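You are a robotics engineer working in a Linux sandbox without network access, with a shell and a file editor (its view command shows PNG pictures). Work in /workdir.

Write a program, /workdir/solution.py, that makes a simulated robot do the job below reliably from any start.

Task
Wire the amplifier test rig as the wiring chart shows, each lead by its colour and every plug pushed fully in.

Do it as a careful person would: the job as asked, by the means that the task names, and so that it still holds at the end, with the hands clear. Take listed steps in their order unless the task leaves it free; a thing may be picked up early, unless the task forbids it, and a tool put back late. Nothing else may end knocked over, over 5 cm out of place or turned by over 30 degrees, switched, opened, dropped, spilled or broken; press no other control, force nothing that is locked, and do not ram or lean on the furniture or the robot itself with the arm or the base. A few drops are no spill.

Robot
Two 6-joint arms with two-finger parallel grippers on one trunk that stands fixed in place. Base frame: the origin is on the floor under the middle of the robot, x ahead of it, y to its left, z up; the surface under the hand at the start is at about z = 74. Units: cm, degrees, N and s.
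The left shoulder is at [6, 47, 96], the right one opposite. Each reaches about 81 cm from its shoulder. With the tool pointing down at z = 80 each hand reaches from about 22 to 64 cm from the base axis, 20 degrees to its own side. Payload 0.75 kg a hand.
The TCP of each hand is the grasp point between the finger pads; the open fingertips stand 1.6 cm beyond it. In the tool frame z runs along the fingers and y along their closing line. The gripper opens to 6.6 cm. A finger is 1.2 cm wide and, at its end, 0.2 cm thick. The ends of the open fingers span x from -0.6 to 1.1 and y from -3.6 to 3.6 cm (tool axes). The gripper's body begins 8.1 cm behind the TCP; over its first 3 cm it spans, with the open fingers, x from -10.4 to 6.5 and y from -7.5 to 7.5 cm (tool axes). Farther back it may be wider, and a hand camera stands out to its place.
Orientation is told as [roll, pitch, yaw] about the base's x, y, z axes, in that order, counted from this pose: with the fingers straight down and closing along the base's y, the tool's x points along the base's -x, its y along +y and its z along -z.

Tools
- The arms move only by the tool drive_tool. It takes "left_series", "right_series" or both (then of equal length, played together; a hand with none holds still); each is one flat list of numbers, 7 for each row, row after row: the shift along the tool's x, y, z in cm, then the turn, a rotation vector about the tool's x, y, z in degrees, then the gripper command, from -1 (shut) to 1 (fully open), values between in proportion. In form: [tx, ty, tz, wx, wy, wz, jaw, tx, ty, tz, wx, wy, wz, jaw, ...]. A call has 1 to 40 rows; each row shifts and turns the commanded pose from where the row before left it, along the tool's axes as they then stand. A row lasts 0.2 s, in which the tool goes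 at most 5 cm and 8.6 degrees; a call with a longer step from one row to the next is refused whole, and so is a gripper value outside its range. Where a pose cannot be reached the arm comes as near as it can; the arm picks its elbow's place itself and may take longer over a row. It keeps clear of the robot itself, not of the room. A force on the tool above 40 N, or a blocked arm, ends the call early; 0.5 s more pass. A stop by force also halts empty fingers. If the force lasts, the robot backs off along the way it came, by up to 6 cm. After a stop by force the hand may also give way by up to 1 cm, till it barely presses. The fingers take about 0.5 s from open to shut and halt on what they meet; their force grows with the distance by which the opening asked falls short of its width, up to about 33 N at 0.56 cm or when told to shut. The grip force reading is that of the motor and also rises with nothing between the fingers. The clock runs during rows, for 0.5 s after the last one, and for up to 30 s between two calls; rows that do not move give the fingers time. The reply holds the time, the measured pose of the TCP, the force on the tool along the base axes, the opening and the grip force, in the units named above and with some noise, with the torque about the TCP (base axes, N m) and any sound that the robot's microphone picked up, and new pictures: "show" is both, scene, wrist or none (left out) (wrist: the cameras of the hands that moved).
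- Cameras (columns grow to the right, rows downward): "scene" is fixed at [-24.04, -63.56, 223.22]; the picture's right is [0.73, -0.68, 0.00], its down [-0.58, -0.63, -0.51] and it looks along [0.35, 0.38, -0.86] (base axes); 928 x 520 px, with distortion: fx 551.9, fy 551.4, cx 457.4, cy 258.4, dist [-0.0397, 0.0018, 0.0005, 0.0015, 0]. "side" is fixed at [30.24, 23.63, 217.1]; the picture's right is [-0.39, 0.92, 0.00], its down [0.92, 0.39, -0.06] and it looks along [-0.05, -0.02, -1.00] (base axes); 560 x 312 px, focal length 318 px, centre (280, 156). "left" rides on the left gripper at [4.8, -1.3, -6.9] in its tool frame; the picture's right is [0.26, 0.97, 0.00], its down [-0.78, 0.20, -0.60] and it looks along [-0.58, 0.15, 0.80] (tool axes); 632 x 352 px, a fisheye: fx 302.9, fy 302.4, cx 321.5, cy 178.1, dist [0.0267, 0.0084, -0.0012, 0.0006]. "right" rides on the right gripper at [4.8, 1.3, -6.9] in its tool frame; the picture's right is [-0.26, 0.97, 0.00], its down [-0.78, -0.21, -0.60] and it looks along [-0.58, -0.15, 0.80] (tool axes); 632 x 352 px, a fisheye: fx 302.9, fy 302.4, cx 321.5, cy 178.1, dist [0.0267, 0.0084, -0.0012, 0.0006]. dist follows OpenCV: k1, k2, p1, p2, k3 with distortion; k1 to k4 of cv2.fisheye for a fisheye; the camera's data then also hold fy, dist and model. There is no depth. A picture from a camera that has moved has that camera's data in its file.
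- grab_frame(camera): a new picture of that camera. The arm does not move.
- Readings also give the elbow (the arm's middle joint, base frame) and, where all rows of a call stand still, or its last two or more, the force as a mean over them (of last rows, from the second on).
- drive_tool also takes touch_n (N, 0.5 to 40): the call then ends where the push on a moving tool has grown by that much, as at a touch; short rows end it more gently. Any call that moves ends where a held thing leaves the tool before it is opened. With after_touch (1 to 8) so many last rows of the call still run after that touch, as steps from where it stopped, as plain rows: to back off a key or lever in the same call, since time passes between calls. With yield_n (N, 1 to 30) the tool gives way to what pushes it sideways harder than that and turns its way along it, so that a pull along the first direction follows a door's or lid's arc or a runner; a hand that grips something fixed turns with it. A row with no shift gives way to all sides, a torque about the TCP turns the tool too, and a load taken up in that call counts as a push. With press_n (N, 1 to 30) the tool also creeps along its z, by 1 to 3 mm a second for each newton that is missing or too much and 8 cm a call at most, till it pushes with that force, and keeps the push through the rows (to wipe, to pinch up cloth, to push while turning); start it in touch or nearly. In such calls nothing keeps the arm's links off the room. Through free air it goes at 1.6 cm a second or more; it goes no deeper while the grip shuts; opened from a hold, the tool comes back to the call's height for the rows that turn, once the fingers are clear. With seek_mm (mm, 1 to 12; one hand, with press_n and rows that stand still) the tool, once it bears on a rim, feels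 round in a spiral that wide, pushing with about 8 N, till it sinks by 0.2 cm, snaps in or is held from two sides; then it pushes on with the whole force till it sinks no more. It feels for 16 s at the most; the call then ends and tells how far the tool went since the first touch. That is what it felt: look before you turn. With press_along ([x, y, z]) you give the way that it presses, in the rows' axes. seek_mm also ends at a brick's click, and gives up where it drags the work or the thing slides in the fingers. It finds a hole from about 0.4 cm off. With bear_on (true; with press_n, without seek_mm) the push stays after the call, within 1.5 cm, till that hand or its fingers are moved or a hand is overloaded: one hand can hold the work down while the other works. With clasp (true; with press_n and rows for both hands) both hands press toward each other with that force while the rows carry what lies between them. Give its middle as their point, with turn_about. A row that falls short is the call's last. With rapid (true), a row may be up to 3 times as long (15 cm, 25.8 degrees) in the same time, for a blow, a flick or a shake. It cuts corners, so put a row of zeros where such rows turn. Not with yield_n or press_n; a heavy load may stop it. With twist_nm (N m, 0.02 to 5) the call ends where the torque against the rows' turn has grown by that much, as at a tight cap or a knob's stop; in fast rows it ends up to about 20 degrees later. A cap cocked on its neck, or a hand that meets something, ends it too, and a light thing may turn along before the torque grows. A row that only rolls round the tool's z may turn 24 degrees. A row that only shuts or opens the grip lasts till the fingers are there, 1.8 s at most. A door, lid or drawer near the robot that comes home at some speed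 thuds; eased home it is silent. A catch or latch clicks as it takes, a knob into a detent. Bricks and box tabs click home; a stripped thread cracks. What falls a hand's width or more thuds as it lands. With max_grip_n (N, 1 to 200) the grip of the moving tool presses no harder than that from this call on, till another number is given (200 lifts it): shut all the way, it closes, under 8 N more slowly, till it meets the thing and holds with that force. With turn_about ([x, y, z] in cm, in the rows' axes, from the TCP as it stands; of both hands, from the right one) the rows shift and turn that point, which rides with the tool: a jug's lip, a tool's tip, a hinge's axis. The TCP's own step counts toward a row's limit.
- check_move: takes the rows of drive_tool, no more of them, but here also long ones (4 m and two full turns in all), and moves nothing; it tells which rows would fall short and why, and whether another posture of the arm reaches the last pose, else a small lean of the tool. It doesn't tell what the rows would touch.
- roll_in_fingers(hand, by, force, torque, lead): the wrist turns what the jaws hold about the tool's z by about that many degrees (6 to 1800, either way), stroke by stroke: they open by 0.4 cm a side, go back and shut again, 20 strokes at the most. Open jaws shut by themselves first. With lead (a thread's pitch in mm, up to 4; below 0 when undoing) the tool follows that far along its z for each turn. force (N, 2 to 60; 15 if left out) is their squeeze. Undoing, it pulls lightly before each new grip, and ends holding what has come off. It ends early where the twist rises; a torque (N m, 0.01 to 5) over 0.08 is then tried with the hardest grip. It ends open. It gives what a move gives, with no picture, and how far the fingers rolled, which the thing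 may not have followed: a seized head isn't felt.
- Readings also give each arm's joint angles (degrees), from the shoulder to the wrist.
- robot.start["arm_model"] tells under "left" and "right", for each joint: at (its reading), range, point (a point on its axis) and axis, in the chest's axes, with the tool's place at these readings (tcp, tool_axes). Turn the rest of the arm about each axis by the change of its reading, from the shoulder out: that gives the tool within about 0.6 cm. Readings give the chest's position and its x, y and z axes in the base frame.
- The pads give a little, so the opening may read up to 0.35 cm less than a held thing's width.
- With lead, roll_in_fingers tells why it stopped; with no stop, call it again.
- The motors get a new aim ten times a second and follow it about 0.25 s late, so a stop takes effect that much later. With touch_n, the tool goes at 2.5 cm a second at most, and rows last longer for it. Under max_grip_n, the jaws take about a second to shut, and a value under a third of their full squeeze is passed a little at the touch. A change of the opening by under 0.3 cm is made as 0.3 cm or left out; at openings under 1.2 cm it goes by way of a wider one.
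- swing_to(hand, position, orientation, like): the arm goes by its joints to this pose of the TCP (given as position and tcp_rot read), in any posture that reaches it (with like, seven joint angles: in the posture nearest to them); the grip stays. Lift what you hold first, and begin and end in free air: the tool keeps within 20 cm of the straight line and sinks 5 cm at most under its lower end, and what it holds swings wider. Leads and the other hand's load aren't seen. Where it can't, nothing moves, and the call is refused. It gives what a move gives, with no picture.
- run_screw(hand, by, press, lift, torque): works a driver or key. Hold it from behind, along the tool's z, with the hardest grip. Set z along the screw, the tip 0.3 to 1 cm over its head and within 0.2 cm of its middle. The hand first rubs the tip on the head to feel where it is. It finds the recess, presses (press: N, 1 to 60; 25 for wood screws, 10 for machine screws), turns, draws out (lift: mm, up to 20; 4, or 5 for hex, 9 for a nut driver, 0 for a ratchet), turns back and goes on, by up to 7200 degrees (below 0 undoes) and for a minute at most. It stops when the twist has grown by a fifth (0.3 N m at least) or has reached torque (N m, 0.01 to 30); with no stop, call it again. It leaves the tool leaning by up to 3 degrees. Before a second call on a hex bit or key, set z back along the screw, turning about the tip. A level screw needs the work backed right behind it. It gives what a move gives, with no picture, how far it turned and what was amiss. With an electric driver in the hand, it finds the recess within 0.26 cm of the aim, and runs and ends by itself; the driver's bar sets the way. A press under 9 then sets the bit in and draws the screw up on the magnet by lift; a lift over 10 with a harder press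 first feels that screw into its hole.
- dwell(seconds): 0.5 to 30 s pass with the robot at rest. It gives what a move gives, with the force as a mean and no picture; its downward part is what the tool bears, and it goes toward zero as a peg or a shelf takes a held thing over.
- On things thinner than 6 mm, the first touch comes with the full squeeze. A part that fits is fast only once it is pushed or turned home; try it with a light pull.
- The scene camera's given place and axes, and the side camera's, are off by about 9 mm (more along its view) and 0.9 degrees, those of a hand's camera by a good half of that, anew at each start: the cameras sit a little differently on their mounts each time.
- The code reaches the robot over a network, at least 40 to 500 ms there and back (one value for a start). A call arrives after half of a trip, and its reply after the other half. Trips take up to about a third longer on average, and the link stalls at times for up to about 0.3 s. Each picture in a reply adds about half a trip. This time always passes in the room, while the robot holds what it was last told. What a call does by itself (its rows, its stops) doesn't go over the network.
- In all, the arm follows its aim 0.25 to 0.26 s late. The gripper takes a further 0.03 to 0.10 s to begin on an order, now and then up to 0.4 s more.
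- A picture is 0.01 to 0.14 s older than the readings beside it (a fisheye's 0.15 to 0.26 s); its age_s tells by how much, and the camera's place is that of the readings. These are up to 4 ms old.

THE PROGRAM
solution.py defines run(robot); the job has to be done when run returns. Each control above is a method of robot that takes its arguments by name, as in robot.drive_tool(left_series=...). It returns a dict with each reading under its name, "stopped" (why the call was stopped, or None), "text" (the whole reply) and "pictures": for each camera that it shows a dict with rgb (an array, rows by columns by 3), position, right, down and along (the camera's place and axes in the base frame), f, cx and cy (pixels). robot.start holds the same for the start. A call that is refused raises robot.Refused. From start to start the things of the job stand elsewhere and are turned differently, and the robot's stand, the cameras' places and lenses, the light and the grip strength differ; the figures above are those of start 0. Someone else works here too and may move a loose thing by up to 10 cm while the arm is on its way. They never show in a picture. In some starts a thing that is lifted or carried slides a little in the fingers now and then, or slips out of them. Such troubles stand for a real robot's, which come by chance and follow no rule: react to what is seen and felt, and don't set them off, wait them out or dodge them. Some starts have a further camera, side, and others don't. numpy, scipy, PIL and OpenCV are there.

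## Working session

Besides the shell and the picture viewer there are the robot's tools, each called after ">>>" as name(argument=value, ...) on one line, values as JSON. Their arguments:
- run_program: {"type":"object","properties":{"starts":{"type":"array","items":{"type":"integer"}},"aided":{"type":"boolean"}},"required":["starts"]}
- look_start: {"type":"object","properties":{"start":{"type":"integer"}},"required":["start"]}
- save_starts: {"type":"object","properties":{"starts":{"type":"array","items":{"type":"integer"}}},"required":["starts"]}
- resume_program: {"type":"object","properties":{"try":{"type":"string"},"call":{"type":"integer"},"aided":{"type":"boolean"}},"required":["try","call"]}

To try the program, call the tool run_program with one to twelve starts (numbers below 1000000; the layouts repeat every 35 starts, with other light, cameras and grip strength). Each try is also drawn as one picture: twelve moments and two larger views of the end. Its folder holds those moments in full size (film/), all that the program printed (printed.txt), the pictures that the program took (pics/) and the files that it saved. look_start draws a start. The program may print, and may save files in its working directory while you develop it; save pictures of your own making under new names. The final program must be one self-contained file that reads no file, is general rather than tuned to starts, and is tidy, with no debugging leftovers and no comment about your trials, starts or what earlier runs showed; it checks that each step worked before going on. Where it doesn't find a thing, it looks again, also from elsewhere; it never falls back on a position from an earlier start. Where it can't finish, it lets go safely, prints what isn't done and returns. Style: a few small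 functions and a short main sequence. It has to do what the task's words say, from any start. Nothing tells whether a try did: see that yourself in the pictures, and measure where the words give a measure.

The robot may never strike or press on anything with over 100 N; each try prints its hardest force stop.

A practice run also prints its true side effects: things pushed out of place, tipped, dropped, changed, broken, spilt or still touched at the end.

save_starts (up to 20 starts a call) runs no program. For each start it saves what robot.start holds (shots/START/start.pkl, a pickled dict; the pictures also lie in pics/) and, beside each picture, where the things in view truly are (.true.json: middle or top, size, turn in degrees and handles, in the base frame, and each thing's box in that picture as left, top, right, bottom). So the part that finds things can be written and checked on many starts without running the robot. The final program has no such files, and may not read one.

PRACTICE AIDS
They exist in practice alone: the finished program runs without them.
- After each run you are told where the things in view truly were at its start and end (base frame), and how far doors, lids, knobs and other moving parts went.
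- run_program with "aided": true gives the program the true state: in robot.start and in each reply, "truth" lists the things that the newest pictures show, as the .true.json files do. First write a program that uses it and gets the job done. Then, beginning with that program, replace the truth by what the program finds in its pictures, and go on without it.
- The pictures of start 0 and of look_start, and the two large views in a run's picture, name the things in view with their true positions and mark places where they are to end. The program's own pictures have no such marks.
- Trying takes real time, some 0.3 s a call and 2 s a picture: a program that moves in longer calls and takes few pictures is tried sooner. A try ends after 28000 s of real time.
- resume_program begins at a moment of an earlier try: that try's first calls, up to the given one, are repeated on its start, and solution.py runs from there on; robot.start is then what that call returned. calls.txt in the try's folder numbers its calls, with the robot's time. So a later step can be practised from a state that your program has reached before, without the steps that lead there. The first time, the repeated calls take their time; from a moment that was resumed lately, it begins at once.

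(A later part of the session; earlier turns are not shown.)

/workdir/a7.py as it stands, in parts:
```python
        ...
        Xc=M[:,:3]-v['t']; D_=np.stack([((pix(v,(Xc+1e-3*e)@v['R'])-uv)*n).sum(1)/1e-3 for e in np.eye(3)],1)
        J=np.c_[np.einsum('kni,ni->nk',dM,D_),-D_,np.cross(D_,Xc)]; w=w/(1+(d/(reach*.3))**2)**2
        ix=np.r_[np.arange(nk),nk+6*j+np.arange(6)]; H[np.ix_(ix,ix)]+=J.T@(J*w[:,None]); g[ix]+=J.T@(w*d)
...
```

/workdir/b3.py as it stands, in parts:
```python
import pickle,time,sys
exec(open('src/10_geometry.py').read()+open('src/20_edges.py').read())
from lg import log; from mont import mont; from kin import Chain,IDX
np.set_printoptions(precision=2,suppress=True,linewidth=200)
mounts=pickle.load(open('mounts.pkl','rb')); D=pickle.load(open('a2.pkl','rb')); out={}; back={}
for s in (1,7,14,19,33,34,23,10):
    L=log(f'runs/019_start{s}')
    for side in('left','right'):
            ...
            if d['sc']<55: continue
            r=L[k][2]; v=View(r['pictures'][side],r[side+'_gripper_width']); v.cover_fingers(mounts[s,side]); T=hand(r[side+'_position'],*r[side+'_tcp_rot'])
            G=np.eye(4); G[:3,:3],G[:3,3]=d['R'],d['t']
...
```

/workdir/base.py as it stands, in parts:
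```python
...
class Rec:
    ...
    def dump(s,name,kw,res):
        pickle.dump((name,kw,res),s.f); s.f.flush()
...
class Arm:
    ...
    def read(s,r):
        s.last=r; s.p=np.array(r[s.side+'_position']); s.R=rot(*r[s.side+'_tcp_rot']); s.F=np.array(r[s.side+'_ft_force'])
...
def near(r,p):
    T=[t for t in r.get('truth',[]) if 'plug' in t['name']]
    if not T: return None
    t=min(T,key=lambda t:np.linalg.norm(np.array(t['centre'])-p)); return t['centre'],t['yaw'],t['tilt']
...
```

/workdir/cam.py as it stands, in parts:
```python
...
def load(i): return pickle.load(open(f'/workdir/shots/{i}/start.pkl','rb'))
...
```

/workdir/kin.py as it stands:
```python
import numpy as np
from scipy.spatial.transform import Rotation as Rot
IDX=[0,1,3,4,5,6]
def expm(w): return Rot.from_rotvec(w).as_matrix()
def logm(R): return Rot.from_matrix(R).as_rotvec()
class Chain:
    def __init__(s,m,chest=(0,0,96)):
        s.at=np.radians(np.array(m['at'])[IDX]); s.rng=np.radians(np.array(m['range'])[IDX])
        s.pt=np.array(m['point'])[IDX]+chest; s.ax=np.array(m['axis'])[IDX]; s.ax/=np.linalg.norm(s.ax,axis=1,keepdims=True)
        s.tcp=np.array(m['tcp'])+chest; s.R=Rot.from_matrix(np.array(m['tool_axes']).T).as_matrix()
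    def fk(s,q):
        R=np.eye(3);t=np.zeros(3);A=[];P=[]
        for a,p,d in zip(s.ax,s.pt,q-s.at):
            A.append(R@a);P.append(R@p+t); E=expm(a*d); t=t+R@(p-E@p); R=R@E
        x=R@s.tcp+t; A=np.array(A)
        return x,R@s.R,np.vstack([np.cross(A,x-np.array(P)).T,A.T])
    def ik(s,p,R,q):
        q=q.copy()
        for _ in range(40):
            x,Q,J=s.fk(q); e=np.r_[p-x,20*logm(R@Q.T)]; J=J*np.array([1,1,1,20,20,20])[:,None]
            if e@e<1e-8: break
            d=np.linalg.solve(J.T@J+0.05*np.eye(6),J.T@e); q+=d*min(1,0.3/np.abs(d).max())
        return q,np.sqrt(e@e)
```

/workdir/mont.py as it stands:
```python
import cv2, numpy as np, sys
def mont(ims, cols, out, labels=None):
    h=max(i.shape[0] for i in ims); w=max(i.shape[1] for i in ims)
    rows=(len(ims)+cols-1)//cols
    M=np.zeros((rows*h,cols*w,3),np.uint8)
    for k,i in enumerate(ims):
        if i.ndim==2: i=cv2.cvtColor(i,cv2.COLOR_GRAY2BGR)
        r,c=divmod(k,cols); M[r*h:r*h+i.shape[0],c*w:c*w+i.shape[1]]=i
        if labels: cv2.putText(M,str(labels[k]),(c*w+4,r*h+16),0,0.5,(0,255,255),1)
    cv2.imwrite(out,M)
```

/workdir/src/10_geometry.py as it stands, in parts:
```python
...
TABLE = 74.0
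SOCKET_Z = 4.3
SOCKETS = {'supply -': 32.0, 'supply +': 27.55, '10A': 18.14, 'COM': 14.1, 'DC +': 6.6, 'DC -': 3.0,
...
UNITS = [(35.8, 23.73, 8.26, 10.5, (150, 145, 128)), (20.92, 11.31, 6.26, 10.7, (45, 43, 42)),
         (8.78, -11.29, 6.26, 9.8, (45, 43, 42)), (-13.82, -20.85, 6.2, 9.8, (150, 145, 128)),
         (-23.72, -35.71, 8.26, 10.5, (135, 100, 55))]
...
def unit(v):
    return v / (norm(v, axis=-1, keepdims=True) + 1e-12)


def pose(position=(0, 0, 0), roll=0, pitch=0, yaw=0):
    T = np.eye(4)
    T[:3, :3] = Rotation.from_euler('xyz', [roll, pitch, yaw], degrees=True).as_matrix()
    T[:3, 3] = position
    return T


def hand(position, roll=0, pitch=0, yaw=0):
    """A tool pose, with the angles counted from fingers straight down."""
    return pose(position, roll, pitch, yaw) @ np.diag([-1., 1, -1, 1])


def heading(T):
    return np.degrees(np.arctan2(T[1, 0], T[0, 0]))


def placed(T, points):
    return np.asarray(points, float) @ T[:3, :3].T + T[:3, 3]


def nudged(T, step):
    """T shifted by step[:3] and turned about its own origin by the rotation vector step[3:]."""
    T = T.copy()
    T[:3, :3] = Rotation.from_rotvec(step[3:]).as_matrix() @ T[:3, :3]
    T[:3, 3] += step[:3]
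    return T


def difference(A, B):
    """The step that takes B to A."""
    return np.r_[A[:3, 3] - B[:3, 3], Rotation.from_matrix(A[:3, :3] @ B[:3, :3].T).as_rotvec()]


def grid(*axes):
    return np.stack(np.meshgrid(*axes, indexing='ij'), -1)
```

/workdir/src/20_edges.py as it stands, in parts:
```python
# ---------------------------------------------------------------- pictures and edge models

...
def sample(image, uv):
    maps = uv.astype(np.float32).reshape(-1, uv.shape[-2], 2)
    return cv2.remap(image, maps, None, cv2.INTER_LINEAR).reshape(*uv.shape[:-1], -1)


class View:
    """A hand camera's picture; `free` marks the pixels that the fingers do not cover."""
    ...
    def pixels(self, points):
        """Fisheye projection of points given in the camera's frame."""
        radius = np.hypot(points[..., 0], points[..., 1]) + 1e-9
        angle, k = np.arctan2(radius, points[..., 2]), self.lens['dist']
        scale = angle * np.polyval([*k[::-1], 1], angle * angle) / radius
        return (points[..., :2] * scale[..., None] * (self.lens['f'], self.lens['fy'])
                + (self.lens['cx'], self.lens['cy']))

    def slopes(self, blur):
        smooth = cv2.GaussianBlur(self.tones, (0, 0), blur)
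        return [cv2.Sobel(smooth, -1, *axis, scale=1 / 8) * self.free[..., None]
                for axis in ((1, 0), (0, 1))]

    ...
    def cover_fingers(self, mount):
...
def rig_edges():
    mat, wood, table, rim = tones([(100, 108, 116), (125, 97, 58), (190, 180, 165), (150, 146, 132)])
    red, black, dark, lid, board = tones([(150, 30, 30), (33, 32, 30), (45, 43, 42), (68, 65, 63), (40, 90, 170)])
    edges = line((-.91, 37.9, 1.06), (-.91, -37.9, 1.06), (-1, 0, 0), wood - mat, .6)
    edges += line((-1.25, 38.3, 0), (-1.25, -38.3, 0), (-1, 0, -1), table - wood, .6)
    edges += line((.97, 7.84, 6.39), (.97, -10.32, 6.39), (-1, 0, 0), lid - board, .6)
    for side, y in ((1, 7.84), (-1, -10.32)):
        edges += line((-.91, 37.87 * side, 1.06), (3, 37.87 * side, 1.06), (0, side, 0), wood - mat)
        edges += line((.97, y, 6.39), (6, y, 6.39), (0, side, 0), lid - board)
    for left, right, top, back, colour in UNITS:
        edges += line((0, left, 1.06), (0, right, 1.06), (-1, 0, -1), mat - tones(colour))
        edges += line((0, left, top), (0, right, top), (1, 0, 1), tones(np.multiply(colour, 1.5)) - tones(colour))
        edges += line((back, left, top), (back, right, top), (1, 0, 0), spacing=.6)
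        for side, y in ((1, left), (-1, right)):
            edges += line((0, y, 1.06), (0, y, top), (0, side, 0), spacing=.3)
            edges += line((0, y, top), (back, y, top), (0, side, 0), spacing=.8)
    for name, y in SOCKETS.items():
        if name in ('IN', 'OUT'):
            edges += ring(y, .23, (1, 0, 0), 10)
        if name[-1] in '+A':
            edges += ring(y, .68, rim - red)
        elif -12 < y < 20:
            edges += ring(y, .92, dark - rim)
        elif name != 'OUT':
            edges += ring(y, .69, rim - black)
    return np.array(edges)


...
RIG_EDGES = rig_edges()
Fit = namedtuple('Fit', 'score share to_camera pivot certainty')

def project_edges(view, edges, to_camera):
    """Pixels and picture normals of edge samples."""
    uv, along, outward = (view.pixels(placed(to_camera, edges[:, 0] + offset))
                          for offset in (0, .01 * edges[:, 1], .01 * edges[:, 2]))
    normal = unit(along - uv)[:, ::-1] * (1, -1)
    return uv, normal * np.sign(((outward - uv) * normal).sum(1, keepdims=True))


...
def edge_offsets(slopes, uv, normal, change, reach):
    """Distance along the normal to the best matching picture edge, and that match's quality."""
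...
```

```bash
cd /workdir; cat > b6.py <<'E'
import pickle,time,sys,re
src=open('src/10_geometry.py').read()+open('src/20_edges.py').read(); exec(src)
from kin import *; from lg import log
np.set_printoptions(precision=2,suppress=True,linewidth=200)
mounts=pickle.load(open('mounts.pkl','rb')); D={k:d for k,d in pickle.load(open('b3.pkl','rb')).items() if d['score']>80 and d['share']>.3}
S=sorted({k[0] for k in D}); RIG=np.array([[51.2,-2.51,73.89,0.17],[46.04,-7.98,73.91,-0.18],[52.11,2.21,73.9,-0.12],[51.64,12.93,73.92,0.67],[51.54,-7.53,73.87,0.31],[51.49,6.65,73.9,-0.65],[51.91,11.97,73.91,-0.55],[41.2,2.16,73.91,-0.07]])
E0=RIG_EDGES; P=E0[:,0]; eq=lambda a,b: np.abs(a-b)<1e-6
B={}
def par(name,mask,ax): b=np.zeros_like(P); b[mask,ax]=1; B[name]=b
par('deck',eq(P[:,2],1.06)&eq(P[:,0],0),2); par('matx',eq(P[:,0],-.91),0); par('botx',eq(P[:,0],-1.25),0); par('sz',eq(P[:,0],-.05),2); par('pcbx',eq(P[:,0],.97),0)
B['deck'][eq(P[:,2],1.06),2]=1
for i,u in enumerate(UNITS):
    m=(P[:,1]<=u[0]+1e-6)&(P[:,1]>=u[1]-1e-6); par(f'top{i}',m&(eq(P[:,2],u[2])|eq(P[:,2],6.39)),2); par(f'back{i}',m&eq(P[:,0],u[3]),0)
b=np.zeros_like(P); b[:,1]=P[:,1]/35; B['yscale']=b
names=list(B); Bm=np.array([B[n] for n in names]); c=np.zeros(len(names)); nc=len(c)
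for s in S:
    L=log(f'runs/019_start{s}')
    for k,d in D.items():
        if k[0]==s: r=L[k[2]][2]; v=View(r['pictures'][k[1]],r[k[1]+'_gripper_width']); v.cover_fingers(mounts[k[:2]]); d['v']=v; d['sl']=v.slopes(1); v.tones=None; d['C']=d['to_camera']
x=np.zeros((len(S),16)); x[:,:4]=RIG
def predict(x,k,d):
    p,Q,J=d['ch'].fk(d['q']+np.radians(x[4+6*(k[1]=='right'):][:6])); T=np.eye(4); T[:3,:3],T[:3,3]=Q,p
    return inv(T@mounts[k[:2]])@pose(x[:3],yaw=x[3])
for it in range(10):
    n=nc+x.size+6*len(D); H=np.zeros((n,n)); g=np.zeros(n); E=E0.copy(); E[:,0]+=np.tensordot(c,Bm,1); R=[]
    for j,(k,d) in enumerate(D.items()):
        v,C=d['v'],d['C']; near=norm(placed(C,E[:,0]),axis=1); m=near<near.min()+30; e=E[m]
        uv,nn=project_edges(v,e,C); o,w=edge_offsets(d['sl'],uv,nn,e[:,3],2.5); w=w/(1+(o/.8)**2)**2/4
        pull=np.stack([((v.pixels(placed(C,e[:,0]+1e-3*a))-uv)*nn).sum(1) for a in np.eye(3)],1)/1e-3
        J=np.c_[np.einsum('kni,ni->nk',Bm[:,m],pull),pull,np.cross(e[:,0]-d['pivot'][:3,3],pull)]; iv=nc+x.size+6*j+np.arange(6); ix=np.r_[np.arange(nc),iv]
        H[np.ix_(ix,ix)]+=J.T@(J*w[:,None]); g[ix]+=J.T@(w*o)
        i=S.index(k[0]); f=lambda y: difference(inv(C)@predict(y,k,d)@d['pivot'],d['pivot']); r0=f(x[i]); R.append(r0)
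        J=np.c_[np.array([(f(x[i]+1e-4*a)-r0)/1e-4 for a in np.eye(16)]).T,-np.eye(6)]; ix=np.r_[nc+16*i+np.arange(16),iv]; W=1/np.array([.07]*3+[np.radians(.15)]*3)**2
        H[np.ix_(ix,ix)]+=J.T@(J*W[:,None]); g[ix]-=J.T@(W*r0)
    pw=np.r_[np.full(nc,10.),np.tile(np.r_[0,0,2500,0,1/np.tile([.9,.4,.4,2,1.5,1.5],2)**2],len(S))]; cur=np.r_[c,(x-np.r_[0,0,74,np.zeros(13)]).ravel()]
    a=np.arange(len(pw)); H[a,a]+=pw; g[a]-=pw*cur; dx=np.linalg.solve(H,g); c+=dx[:nc]; x+=dx[nc:nc+x.size].reshape(x.shape)
    for j,d in enumerate(D.values()): d['C']=d['C']@nudged(d['pivot'],dx[nc+x.size+6*j:][:6])@inv(d['pivot'])
print(dict(zip(names,c.round(2).tolist()))); R=np.array(R)*([1]*3+[57.3]*3); print(R.mean(0),R.std(0)); print(x)
pickle.dump(dict(zip(S,x)),open('b6.pkl','wb'))
E
time python b6.py
```

```text
{'deck': 0.0, 'matx': 0.01, 'botx': 0.03, 'sz': -0.07, 'pcbx': -0.01, 'top0': -0.1, 'back0': 0.06, 'top1': -0.08, 'back1': 0.02, 'top2': -0.08, 'back2': 0.04, 'top3': -0.07, 'back3': 0.19, 'top4': -0.13, 'back4': 0.21, 'yscale': -0.3}
[-0.    0.   -0.   -0.    0.02 -0.  ] [0.03 0.03 0.02 0.05 0.04 0.04]
[[50.83 -2.49 74.    0.1   0.18  0.08  0.04 -0.88  1.6  -0.1  -1.19 -0.09  0.26  3.49  1.04  1.47]
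 [45.71 -8.05 74.   -0.22 -0.39 -0.07  0.17  2.01  0.99  0.32  1.42  0.24  0.13 -4.34  1.46 -0.46]
 [51.74  2.22 74.   -0.17  1.52  0.44 -0.28 -3.53 -1.63  1.25  0.53  0.01 -0.01 -0.61 -1.46 -0.35]
 [51.19 12.89 74.    0.51  0.67  0.42 -0.26 -3.67  1.34  0.82  1.13  0.04 -0.06 -0.07 -1.83 -1.79]
 [51.23 -7.53 74.    0.21 -0.76 -0.05  0.18  1.05  0.97  1.63  0.37 -0.08  0.33 -0.26 -0.94 -0.94]
 [51.04  6.6  74.   -0.77  0.93  0.15 -0.03 -0.35 -1.   -2.11 -0.04  0.08 -0.02 -1.55  2.73 -0.26]
 [51.5  11.95 74.   -0.6   1.45  0.24 -0.18 -2.34 -1.81  0.84 -0.58  0.13 -0.12  0.92  0.6  -0.38]
 [41.13  2.19 74.   -0.02 -0.48  0.03 -0.04  1.46  0.58  1.86 -0.18  0.06 -0.05  0.49  0.53  3.65]]
real	0m8.773s
user	0m8.199s
sys	0m0.748s
```

```bash
cd /workdir; python - <<'E'
s=open('src/10_geometry.py').read()
a=s.index("SOCKET_Z"); b=s.index("CHART")
s=s[:a]+"""SOCKET_Z = 4.24
SOCKETS = {'supply -': 31.72, 'supply +': 27.31, '10A': 17.99, 'COM': 13.98, 'DC +': 6.55, 'DC -': 2.97,
           'IN': -1.24, 'SPK +': -5.42, 'SPK -': -9.02, 'OUT': -17.22, 'speaker +': -27.48,
           'speaker -': -31.48}
"""+s[b:]
a=s.index("UNITS ="); b=s.index("\n\n\n# ----")
s=s[:a]+"""UNITS = [(35.5, 23.53, 8.16, 10.56, (150, 145, 128)), (20.74, 11.21, 6.18, 10.72, (45, 43, 42)),
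         (8.7, -11.19, 6.18, 9.84, (45, 43, 42)), (-13.7, -20.67, 6.14, 10.0, (150, 145, 128)),
         (-23.52, -35.4, 8.14, 10.7, (135, 100, 55))]"""+s[b:]
open('src/10_geometry.py','w').write(s)
s=open('src/20_edges.py').read()
s=s.replace("37.9,","37.55,").replace("37.87","37.55").replace("-1.25, 38.3","-1.22, 38").replace("-1.25, -38.3","-1.22, -38").replace("-.91","-.9").replace("7.84","7.77").replace("-10.32","-10.23").replace("6.39","6.31").replace(".97,",".96,")
open('src/20_edges.py','w').write(s)
E
cat > c1.py <<'E'
import pickle,time,sys
exec(open('src/10_geometry.py').read()+open('src/20_edges.py').read())
from kin import *; from lg import log; from mont import mont
mounts=pickle.load(open('mounts.pkl','rb')); X=pickle.load(open('b6.pkl','rb')); out={}
for s,x in X.items():
    L=log(f'runs/019_start{s}')
    for side in('left','right'):
        ch=Chain(L[0][2]['arm_model'][side])
        for k in (1,7,8,9,10,11,12,2,6):
            r=L[k][2]; T=hand(r[side+'_position'],*r[side+'_tcp_rot']); q,_=ch.ik(T[:3,3],T[:3,:3],np.radians(r[side+'_joint angles'])[IDX])
            p,Q,J=ch.fk(q+np.radians(x[4+6*(side=='right'):][:6])); T[:3,:3],T[:3,3]=Q,p
            out[s,side,k]=dict(pic=r['pictures'][side],w=r[side+'_gripper_width'],mount=mounts[s,side],camera=T@mounts[s,side],rig=pose(x[:3],yaw=x[3]),truth=[t for t in r['truth'] if 'plug' in t['name']])
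pickle.dump(out,open('c1.pkl','wb'))
ims=[]
for (s,side,k),d in out.items():
    if k==9:
        v=View(d['pic'],d['w']); y0=85 if side=='left' else -38
        P=grid(55-np.arange(400)/10,y0-np.arange(470)/10,[74.55])[:,:,0]; a=sample(v.lens['rgb'],v.pixels(placed(inv(d['camera']),P)))[...,::-1].copy()
        for t in d['truth']: cv2.circle(a,(int((y0-t['centre'][1])*10),int((55-t['centre'][0])*10)),2,(255,0,255),-1)
        ims.append(a)
mont(ims,4,'v/a.png')
E
python c1.py
```

```text
(no output)
```

View /workdir/v/a.png

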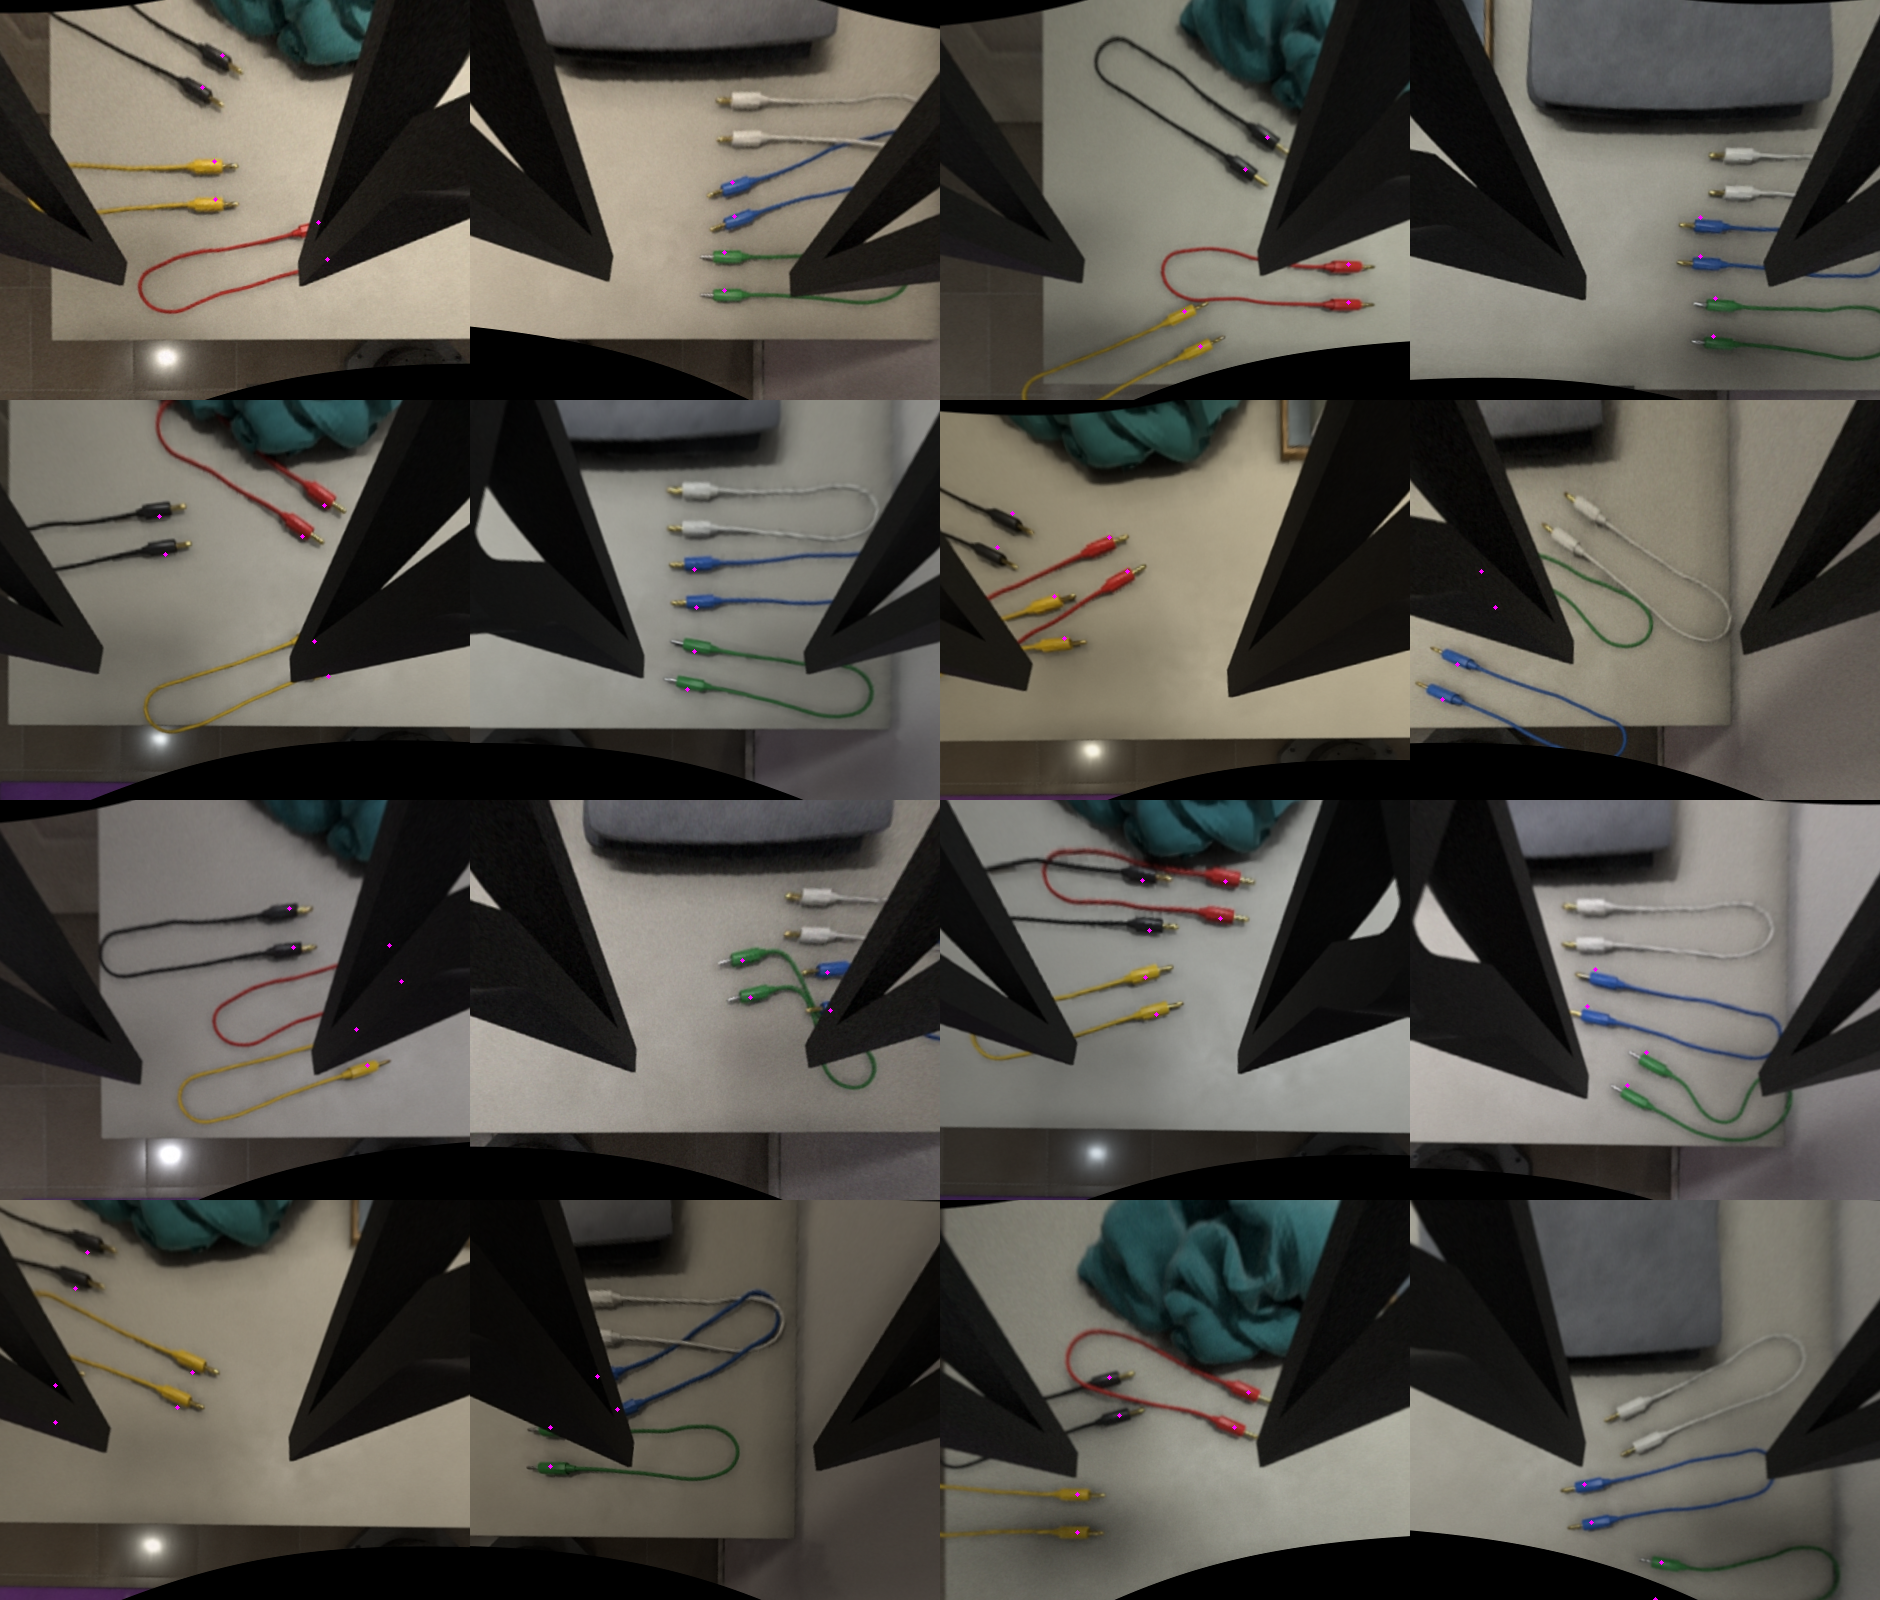

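```bash
cd /workdir; cat > src/30_plugs.py <<'E'
# ---------------------------------------------------------------- finding plugs

PIXEL = .1
LOOKS = {'black': (-.95, -.08, -.05), 'red': (-.55, .95, -.55), 'yellow': (-.35, 1.0, .28),
         'green': (-.7, .1, .6), 'blue': (-.45, -.9, -.03), 'white': (.2, 0, 0)}


def top_view(view, plane, size):
    """The picture redrawn on the xy plane of `plane`, as tones relative to the surface round about."""
    axis = np.arange(-size, size + 1e-6, PIXEL)
    uv = view.pixels(placed(inv(view.camera) @ plane, grid(axis, axis, [0])[:, :, 0]))
    image, seen = sample(view.tones, uv), sample(view.free, uv)[..., 0] > .9
    return image, seen
E
cat > c2.py <<'E'
import pickle,time,sys
exec(open('src/10_geometry.py').read()+open('src/20_edges.py').read())
from mont import mont
D=pickle.load(open('c1.pkl','rb')); ims=[]
for (s,side,k),d in D.items():
    if k in(11,10):
        v=View(d['pic'],d['w']); v.cover_fingers(d['mount'])
        for t in d['truth']:
            T=pose(np.add(t['centre'],(0,0,-.05)),yaw=t['yaw']+90); c=placed(inv(d['camera']),T[:3,3])
            P=grid(np.arange(-50,50)/25,np.arange(-100,100)/25,[0])[:,:,0][...,[1,0,2]]; uv=v.pixels(placed(inv(d['camera'])@T,P))
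            if sample(v.free,uv).mean()>.9 and norm(c)<26:
                a=sample(v.lens['rgb'],uv)[...,::-1].copy(); cv2.putText(a,f'{s} {norm(c):.0f}',(2,10),0,.35,(255,0,255)); ims.append(a)
print(len(ims)); mont(ims[:72],9,'v/a.png')
E
python c2.py
```

```text
20
```

View /workdir/v/a.png

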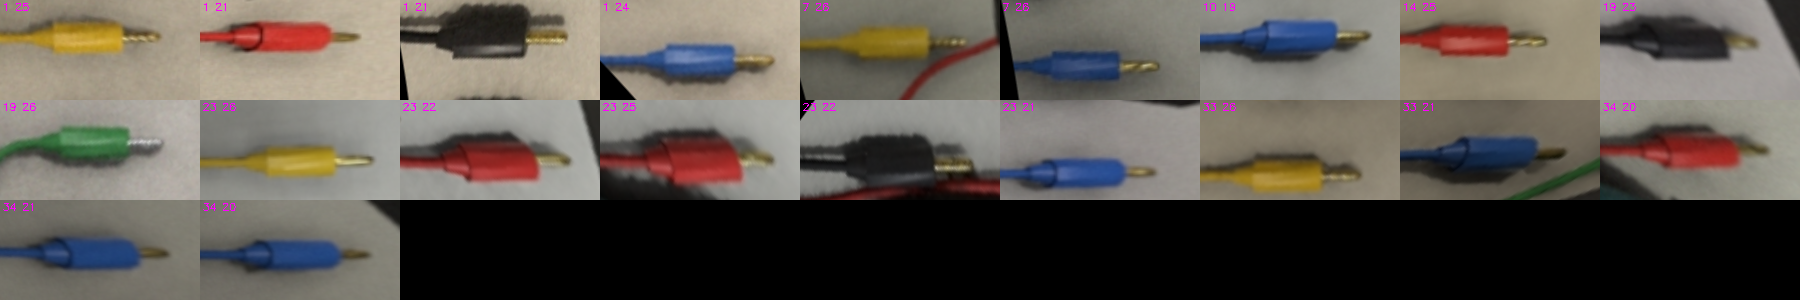

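```bash
cd /workdir; cat > src/30_plugs.py <<'E'
# ---------------------------------------------------------------- finding plugs

PIXEL = .1
# Tones of each lead and of a gilt pin against the table top.
LOOKS = {'black': (-.95, -.08, -.05), 'red': (-.55, .95, -.55), 'yellow': (-.3, .95, .28),
         'green': (-.6, .05, .5), 'blue': (-.4, -.85, -.03), 'white': (.14, -.04, -.02), 'pin': (-.25, .35, .1)}
Plug = namedtuple('Plug', 'score pose')


def patch(xs, ys):
    """Points that fill the range xs at the distances ys on both sides of a plug's axis."""
    return grid(np.arange(xs[0], xs[1] + .01, .15), np.r_[ys, np.negative(ys)]).reshape(-1, 2)


BODY, TAIL, PIN = patch((.08, 2.7), (.1, .3, .45)), patch((-1.2, -.15), (.05,)), patch((3, 4.1), (.05,))
BESIDE = patch((0, 2.7), (.7, .9, 1.1))
ENDS = np.r_[patch((2.85, 3.5), (.3, .45)), patch((-.75, -.15), (.5, .65)), patch((4.6, 5), (.1,))]


def likeness(contrast, colour):
    """How much (0..1) each pixel's contrast with the table is that of the colour."""
    weights = (1, 1.5, 2) if colour in ('black', 'white') else (.35, 1, 1.5)
    look, contrast = np.multiply(LOOKS[colour], weights), contrast * weights
    along = contrast @ unit(look)
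    across = norm(contrast - along[..., None] * unit(look), axis=-1)
    return (np.clip(along / norm(look) * 2.5 - .8, 0, 1)
            * np.clip(2 - across / (.05 + .25 * np.abs(along)), 0, 1)).astype(np.float32)


def table_contrast(view, corner, size):
    """The picture redrawn at the height of a lying plug's axis, as contrast with the table round about."""
    axes = [c + np.arange(0, s, PIXEL) for c, s in zip(corner, size)]
    points = placed(inv(view.camera), grid(*axes, [TABLE + .55])[:, :, 0])
    uv = view.pixels(points)
    image, seen = sample(view.tones, uv), (sample(view.free, uv)[..., 0] > .9) & (norm(points, axis=-1) < 48)
    sparse = np.pad(np.where(seen[..., None], image, np.inf)[3::6, 3::6], ((5, 5), (5, 5), (0, 0)), 'edge')
    windows = np.lib.stride_tricks.sliding_window_view(sparse, (11, 11), (0, 1))
    ranked = np.sort(windows.reshape(*windows.shape[:3], -1))
    rank = (np.isfinite(ranked).sum(-1) * (.6, .5, .5)).astype(int)
    table = np.nan_to_num(np.take_along_axis(ranked, rank[..., None], -1)[..., 0], posinf=0)
    return (image - cv2.resize(table.astype(np.float32), image.shape[1::-1])) * seen[..., None], seen


def find_plugs(view, colour, middle, reach):
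    """Plugs of that colour lying on the table within `reach` of `middle`, the clearest first."""
    corner = np.subtract(middle[:2], reach + 4)
    contrast, seen = table_contrast(view, corner, (2 * reach + 8,) * 2)
    own = likeness(contrast, colour)
    pin = likeness(contrast, 'pin') if colour != 'green' else np.clip(np.abs(contrast[..., 0]) * 5, 0, 1) * (1 - own)

    def cover(image, points, poses):
        c, s = np.cos(np.radians(poses[:, 2:])), np.sin(np.radians(poses[:, 2:]))
        x, y = points[:, 0] - 1.35, points[:, 1]
        uv = np.stack([poses[:, 1:2] + s * x + c * y, poses[:, :1] + c * x - s * y], -1) / PIXEL
        return sample(image.astype(np.float32, copy=False), uv).mean((1, 2))

    def best_of(poses):
        poses = poses.reshape(-1, 3)
        merit = sum(w * cover(image, points, poses) for w, image, points in (
            (1, own, BODY), (.3, own, TAIL), (.3, pin, PIN), (-.7, own, BESIDE), (-.5, own, ENDS)))
        return merit.max() / 1.6, poses[merit.argmax()]

    blobs = cv2.GaussianBlur(own, (0, 0), 4) - cv2.GaussianBlur(own, (0, 0), 14)
    peaks = np.argwhere((blobs > .25) & (blobs == cv2.dilate(blobs, np.ones((11, 11)))))
    coarse, fine, plugs = np.linspace(-.75, .75, 7), np.linspace(-.24, .24, 9), []
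    for peak in sorted(peaks, key=lambda p: -blobs[tuple(p)])[:25]:
        _, rough = best_of(grid(coarse, coarse, np.arange(0, 360, 12)) + (*peak * PIXEL, 0))
        score, (x, y, yaw) = best_of(grid(fine, fine, np.arange(-10, 11, 2)) + rough)
        at = np.array([[x, y, yaw]])
        plug = pose((*corner + (x, y), TABLE + .55), yaw=yaw) @ pose((-1.35, 0, 0))
        if score > .4 and cover(seen, np.r_[BODY, PIN], at)[0] > .9:
            plugs.append(Plug(score, plug)); CUES.append((score, [cover(i, p, at)[0] for i, p in ((own, BODY), (own, TAIL), (pin, PIN), (own, BESIDE), (own, ENDS))], cover(contrast[..., 0], BODY, at)[0], cover(contrast[..., 1], BODY, at)[0], cover(contrast[..., 2], BODY, at)[0], [cover(contrast[..., i], PIN, at)[0] for i in range(3)], plug))
    return sorted(plugs, key=lambda plug: -plug.score)


E
cat > c3.py <<'E'
import pickle,time,sys
exec(''.join(open('src/'+f).read() for f in('10_geometry.py','20_edges.py','30_plugs.py')))
from mont import mont
np.set_printoptions(precision=2,suppress=True,linewidth=200)
D=pickle.load(open('c1.pkl','rb')); out=[]; t0=time.time(); n=0
for (s,side,k),d in D.items():
    if k in(8,9,10,11,1,7):
        v=View(d['pic'],d['w']); v.cover_fingers(d['mount']); v.camera=d['camera']
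        for c in (('black','red','yellow') if side=='left' else ('green','blue','white')):
            CUES=[]; find_plugs(v,c,(32,60 if side=='left' else -58),24); n+=1; got=[]
            for q in sorted(CUES,key=lambda q:-q[0]):
                T=q[-1]; ctr=placed(T,(1.75,0,0))
                if any(norm(ctr-g)<1.5 for g in got): continue
                got.append(ctr)
                tr=[t for t in d['truth'] if norm(np.subtract(t['centre'],ctr))<1.8]
                P=grid(np.arange(-40,40)/20,np.arange(-45,115)/20,[0])[:,:,0][...,[1,0,2]]; a=sample(v.lens['rgb'],v.pixels(placed(inv(v.camera)@T,P)))[...,::-1].copy()
                e=None if not tr else np.r_[placed(inv(T),tr[0]['centre'])[:2]-(1.75,0),(tr[0]['yaw']+90-heading(T)+180)%360-180]
                out.append((c,s,k,q,e,a))
print((time.time()-t0)/n); pickle.dump(out,open('c3.pkl','wb'))
for c in LOOKS:
    G=[o for o in out if o[0]==c and (o[4] is not None or (c=='white' and o[3][0]>.6))]
    if not G: continue
    B=[o for o in out if o[0]==c and not any(o is g for g in G)]
    print(c,len(G),'score',np.percentile([o[3][0] for o in G],[0,5,50]),'cues',np.percentile([o[3][1] for o in G],[2,50,98],axis=0).T.round(2).tolist())
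    print('   body',np.percentile([o[3][2:5] for o in G],[2,50,98],axis=0).T.round(2).tolist(),'pin',np.percentile([o[3][5] for o in G],[2,50,98],axis=0).T.round(2).tolist())
    if c!='white': E=np.array([o[4] for o in G]); print('   err',np.median(E,0),np.abs(E).max(0))
    print('   false',len(B),np.sort([o[3][0] for o in B])[::-1][:8])
sel=sorted([o for o in out if o[4] is None and (o[0]!='white' or o[3][0]<.7)],key=lambda o:-o[3][0])[:60]+sorted([o for o in out if o[4] is not None],key=lambda o:o[3][0])[:30]
mont([o[5] for o in sel],10,'v/a.png',[f'{o[0][:3]}{o[1]}.{o[2]} {o[3][0]:.2f}{"T" if o[4] is not None else ""}' for o in sel])
E
python c3.py
```

```text
0.09632452660136753
black 57 score [0.43 0.52 0.62] cues [[0.59, 0.98, 1.0], [0.35, 1.0, 1.0], [0.0, 0.0, 0.87], [0.01, 0.25, 0.44], [0.0, 0.19, 0.34]]
   body [[-1.11, -0.97, -0.72], [-0.06, -0.04, 0.03], [-0.01, 0.02, 0.05]] pin [[-0.88, -0.51, -0.14], [-0.01, 0.07, 0.35], [-0.09, -0.01, 0.18]]
   err [-0.02  0.27  2.  ] [  1.57   1.27 178.  ]
   false 336 [0.74 0.72 0.7  0.7  0.69 0.69 0.69 0.68]
red 59 score [0.41 0.66 0.74] cues [[0.69, 0.93, 0.98], [0.55, 0.94, 1.0], [0.0, 0.0, 0.73], [0.0, 0.01, 0.06], [0.0, 0.02, 0.22]]
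   body [[-0.48, -0.27, -0.14], [0.72, 0.92, 1.05], [-0.38, -0.33, -0.24]] pin [[-0.63, -0.31, -0.06], [0.06, 0.32, 0.45], [-0.12, -0.09, 0.09]]
   err [-0.11  0.17 -1.  ] [ 1.16  1.11 19.  ]
   false 0 []
yellow 62 score [0.61 0.69 0.79] cues [[0.86, 0.96, 1.0], [0.35, 0.94, 1.0], [0.0, 0.57, 1.0], [0.0, 0.01, 0.3], [0.01, 0.17, 0.32]]
   body [[-0.68, -0.58, -0.29], [0.7, 0.8, 0.91], [0.36, 0.4, 0.44]] pin [[-0.77, -0.49, -0.02], [0.13, 0.39, 0.83], [-0.1, 0.09, 0.41]]
   err [-0.1  -0.23 -2.  ] [  1.64   1.02 180.  ]
   false 29 [0.83 0.76 0.76 0.72 0.7  0.69 0.65 0.65]
blue 66 score [0.48 0.62 0.77] cues [[0.88, 0.98, 1.0], [0.06, 0.99, 1.0], [0.0, 0.0, 0.02], [0.0, 0.01, 0.09], [0.0, 0.03, 0.19]]
   body [[-0.52, -0.45, -0.34], [-0.9, -0.8, -0.7], [0.05, 0.06, 0.07]] pin [[-0.57, -0.34, 0.02], [0.09, 0.24, 0.36], [-0.11, -0.07, -0.03]]
   err [ 0.06 -0.29  0.  ] [0.92 0.95 8.  ]
   false 2 [0.44 0.42]
white 68 score [0.61 0.62 0.74] cues [[0.76, 0.95, 0.99], [0.18, 0.92, 1.0], [0.0, 0.0, 0.06], [0.0, 0.0, 0.11], [0.0, 0.0, 0.09]]
   body [[0.13, 0.21, 0.28], [-0.04, -0.03, -0.0], [-0.0, 0.01, 0.01]] pin [[-0.39, -0.13, 0.04], [-0.01, 0.11, 0.21], [-0.07, -0.03, 0.0]]
   false 43 [0.6  0.59 0.59 0.59 0.58 0.55 0.54 0.54]
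```

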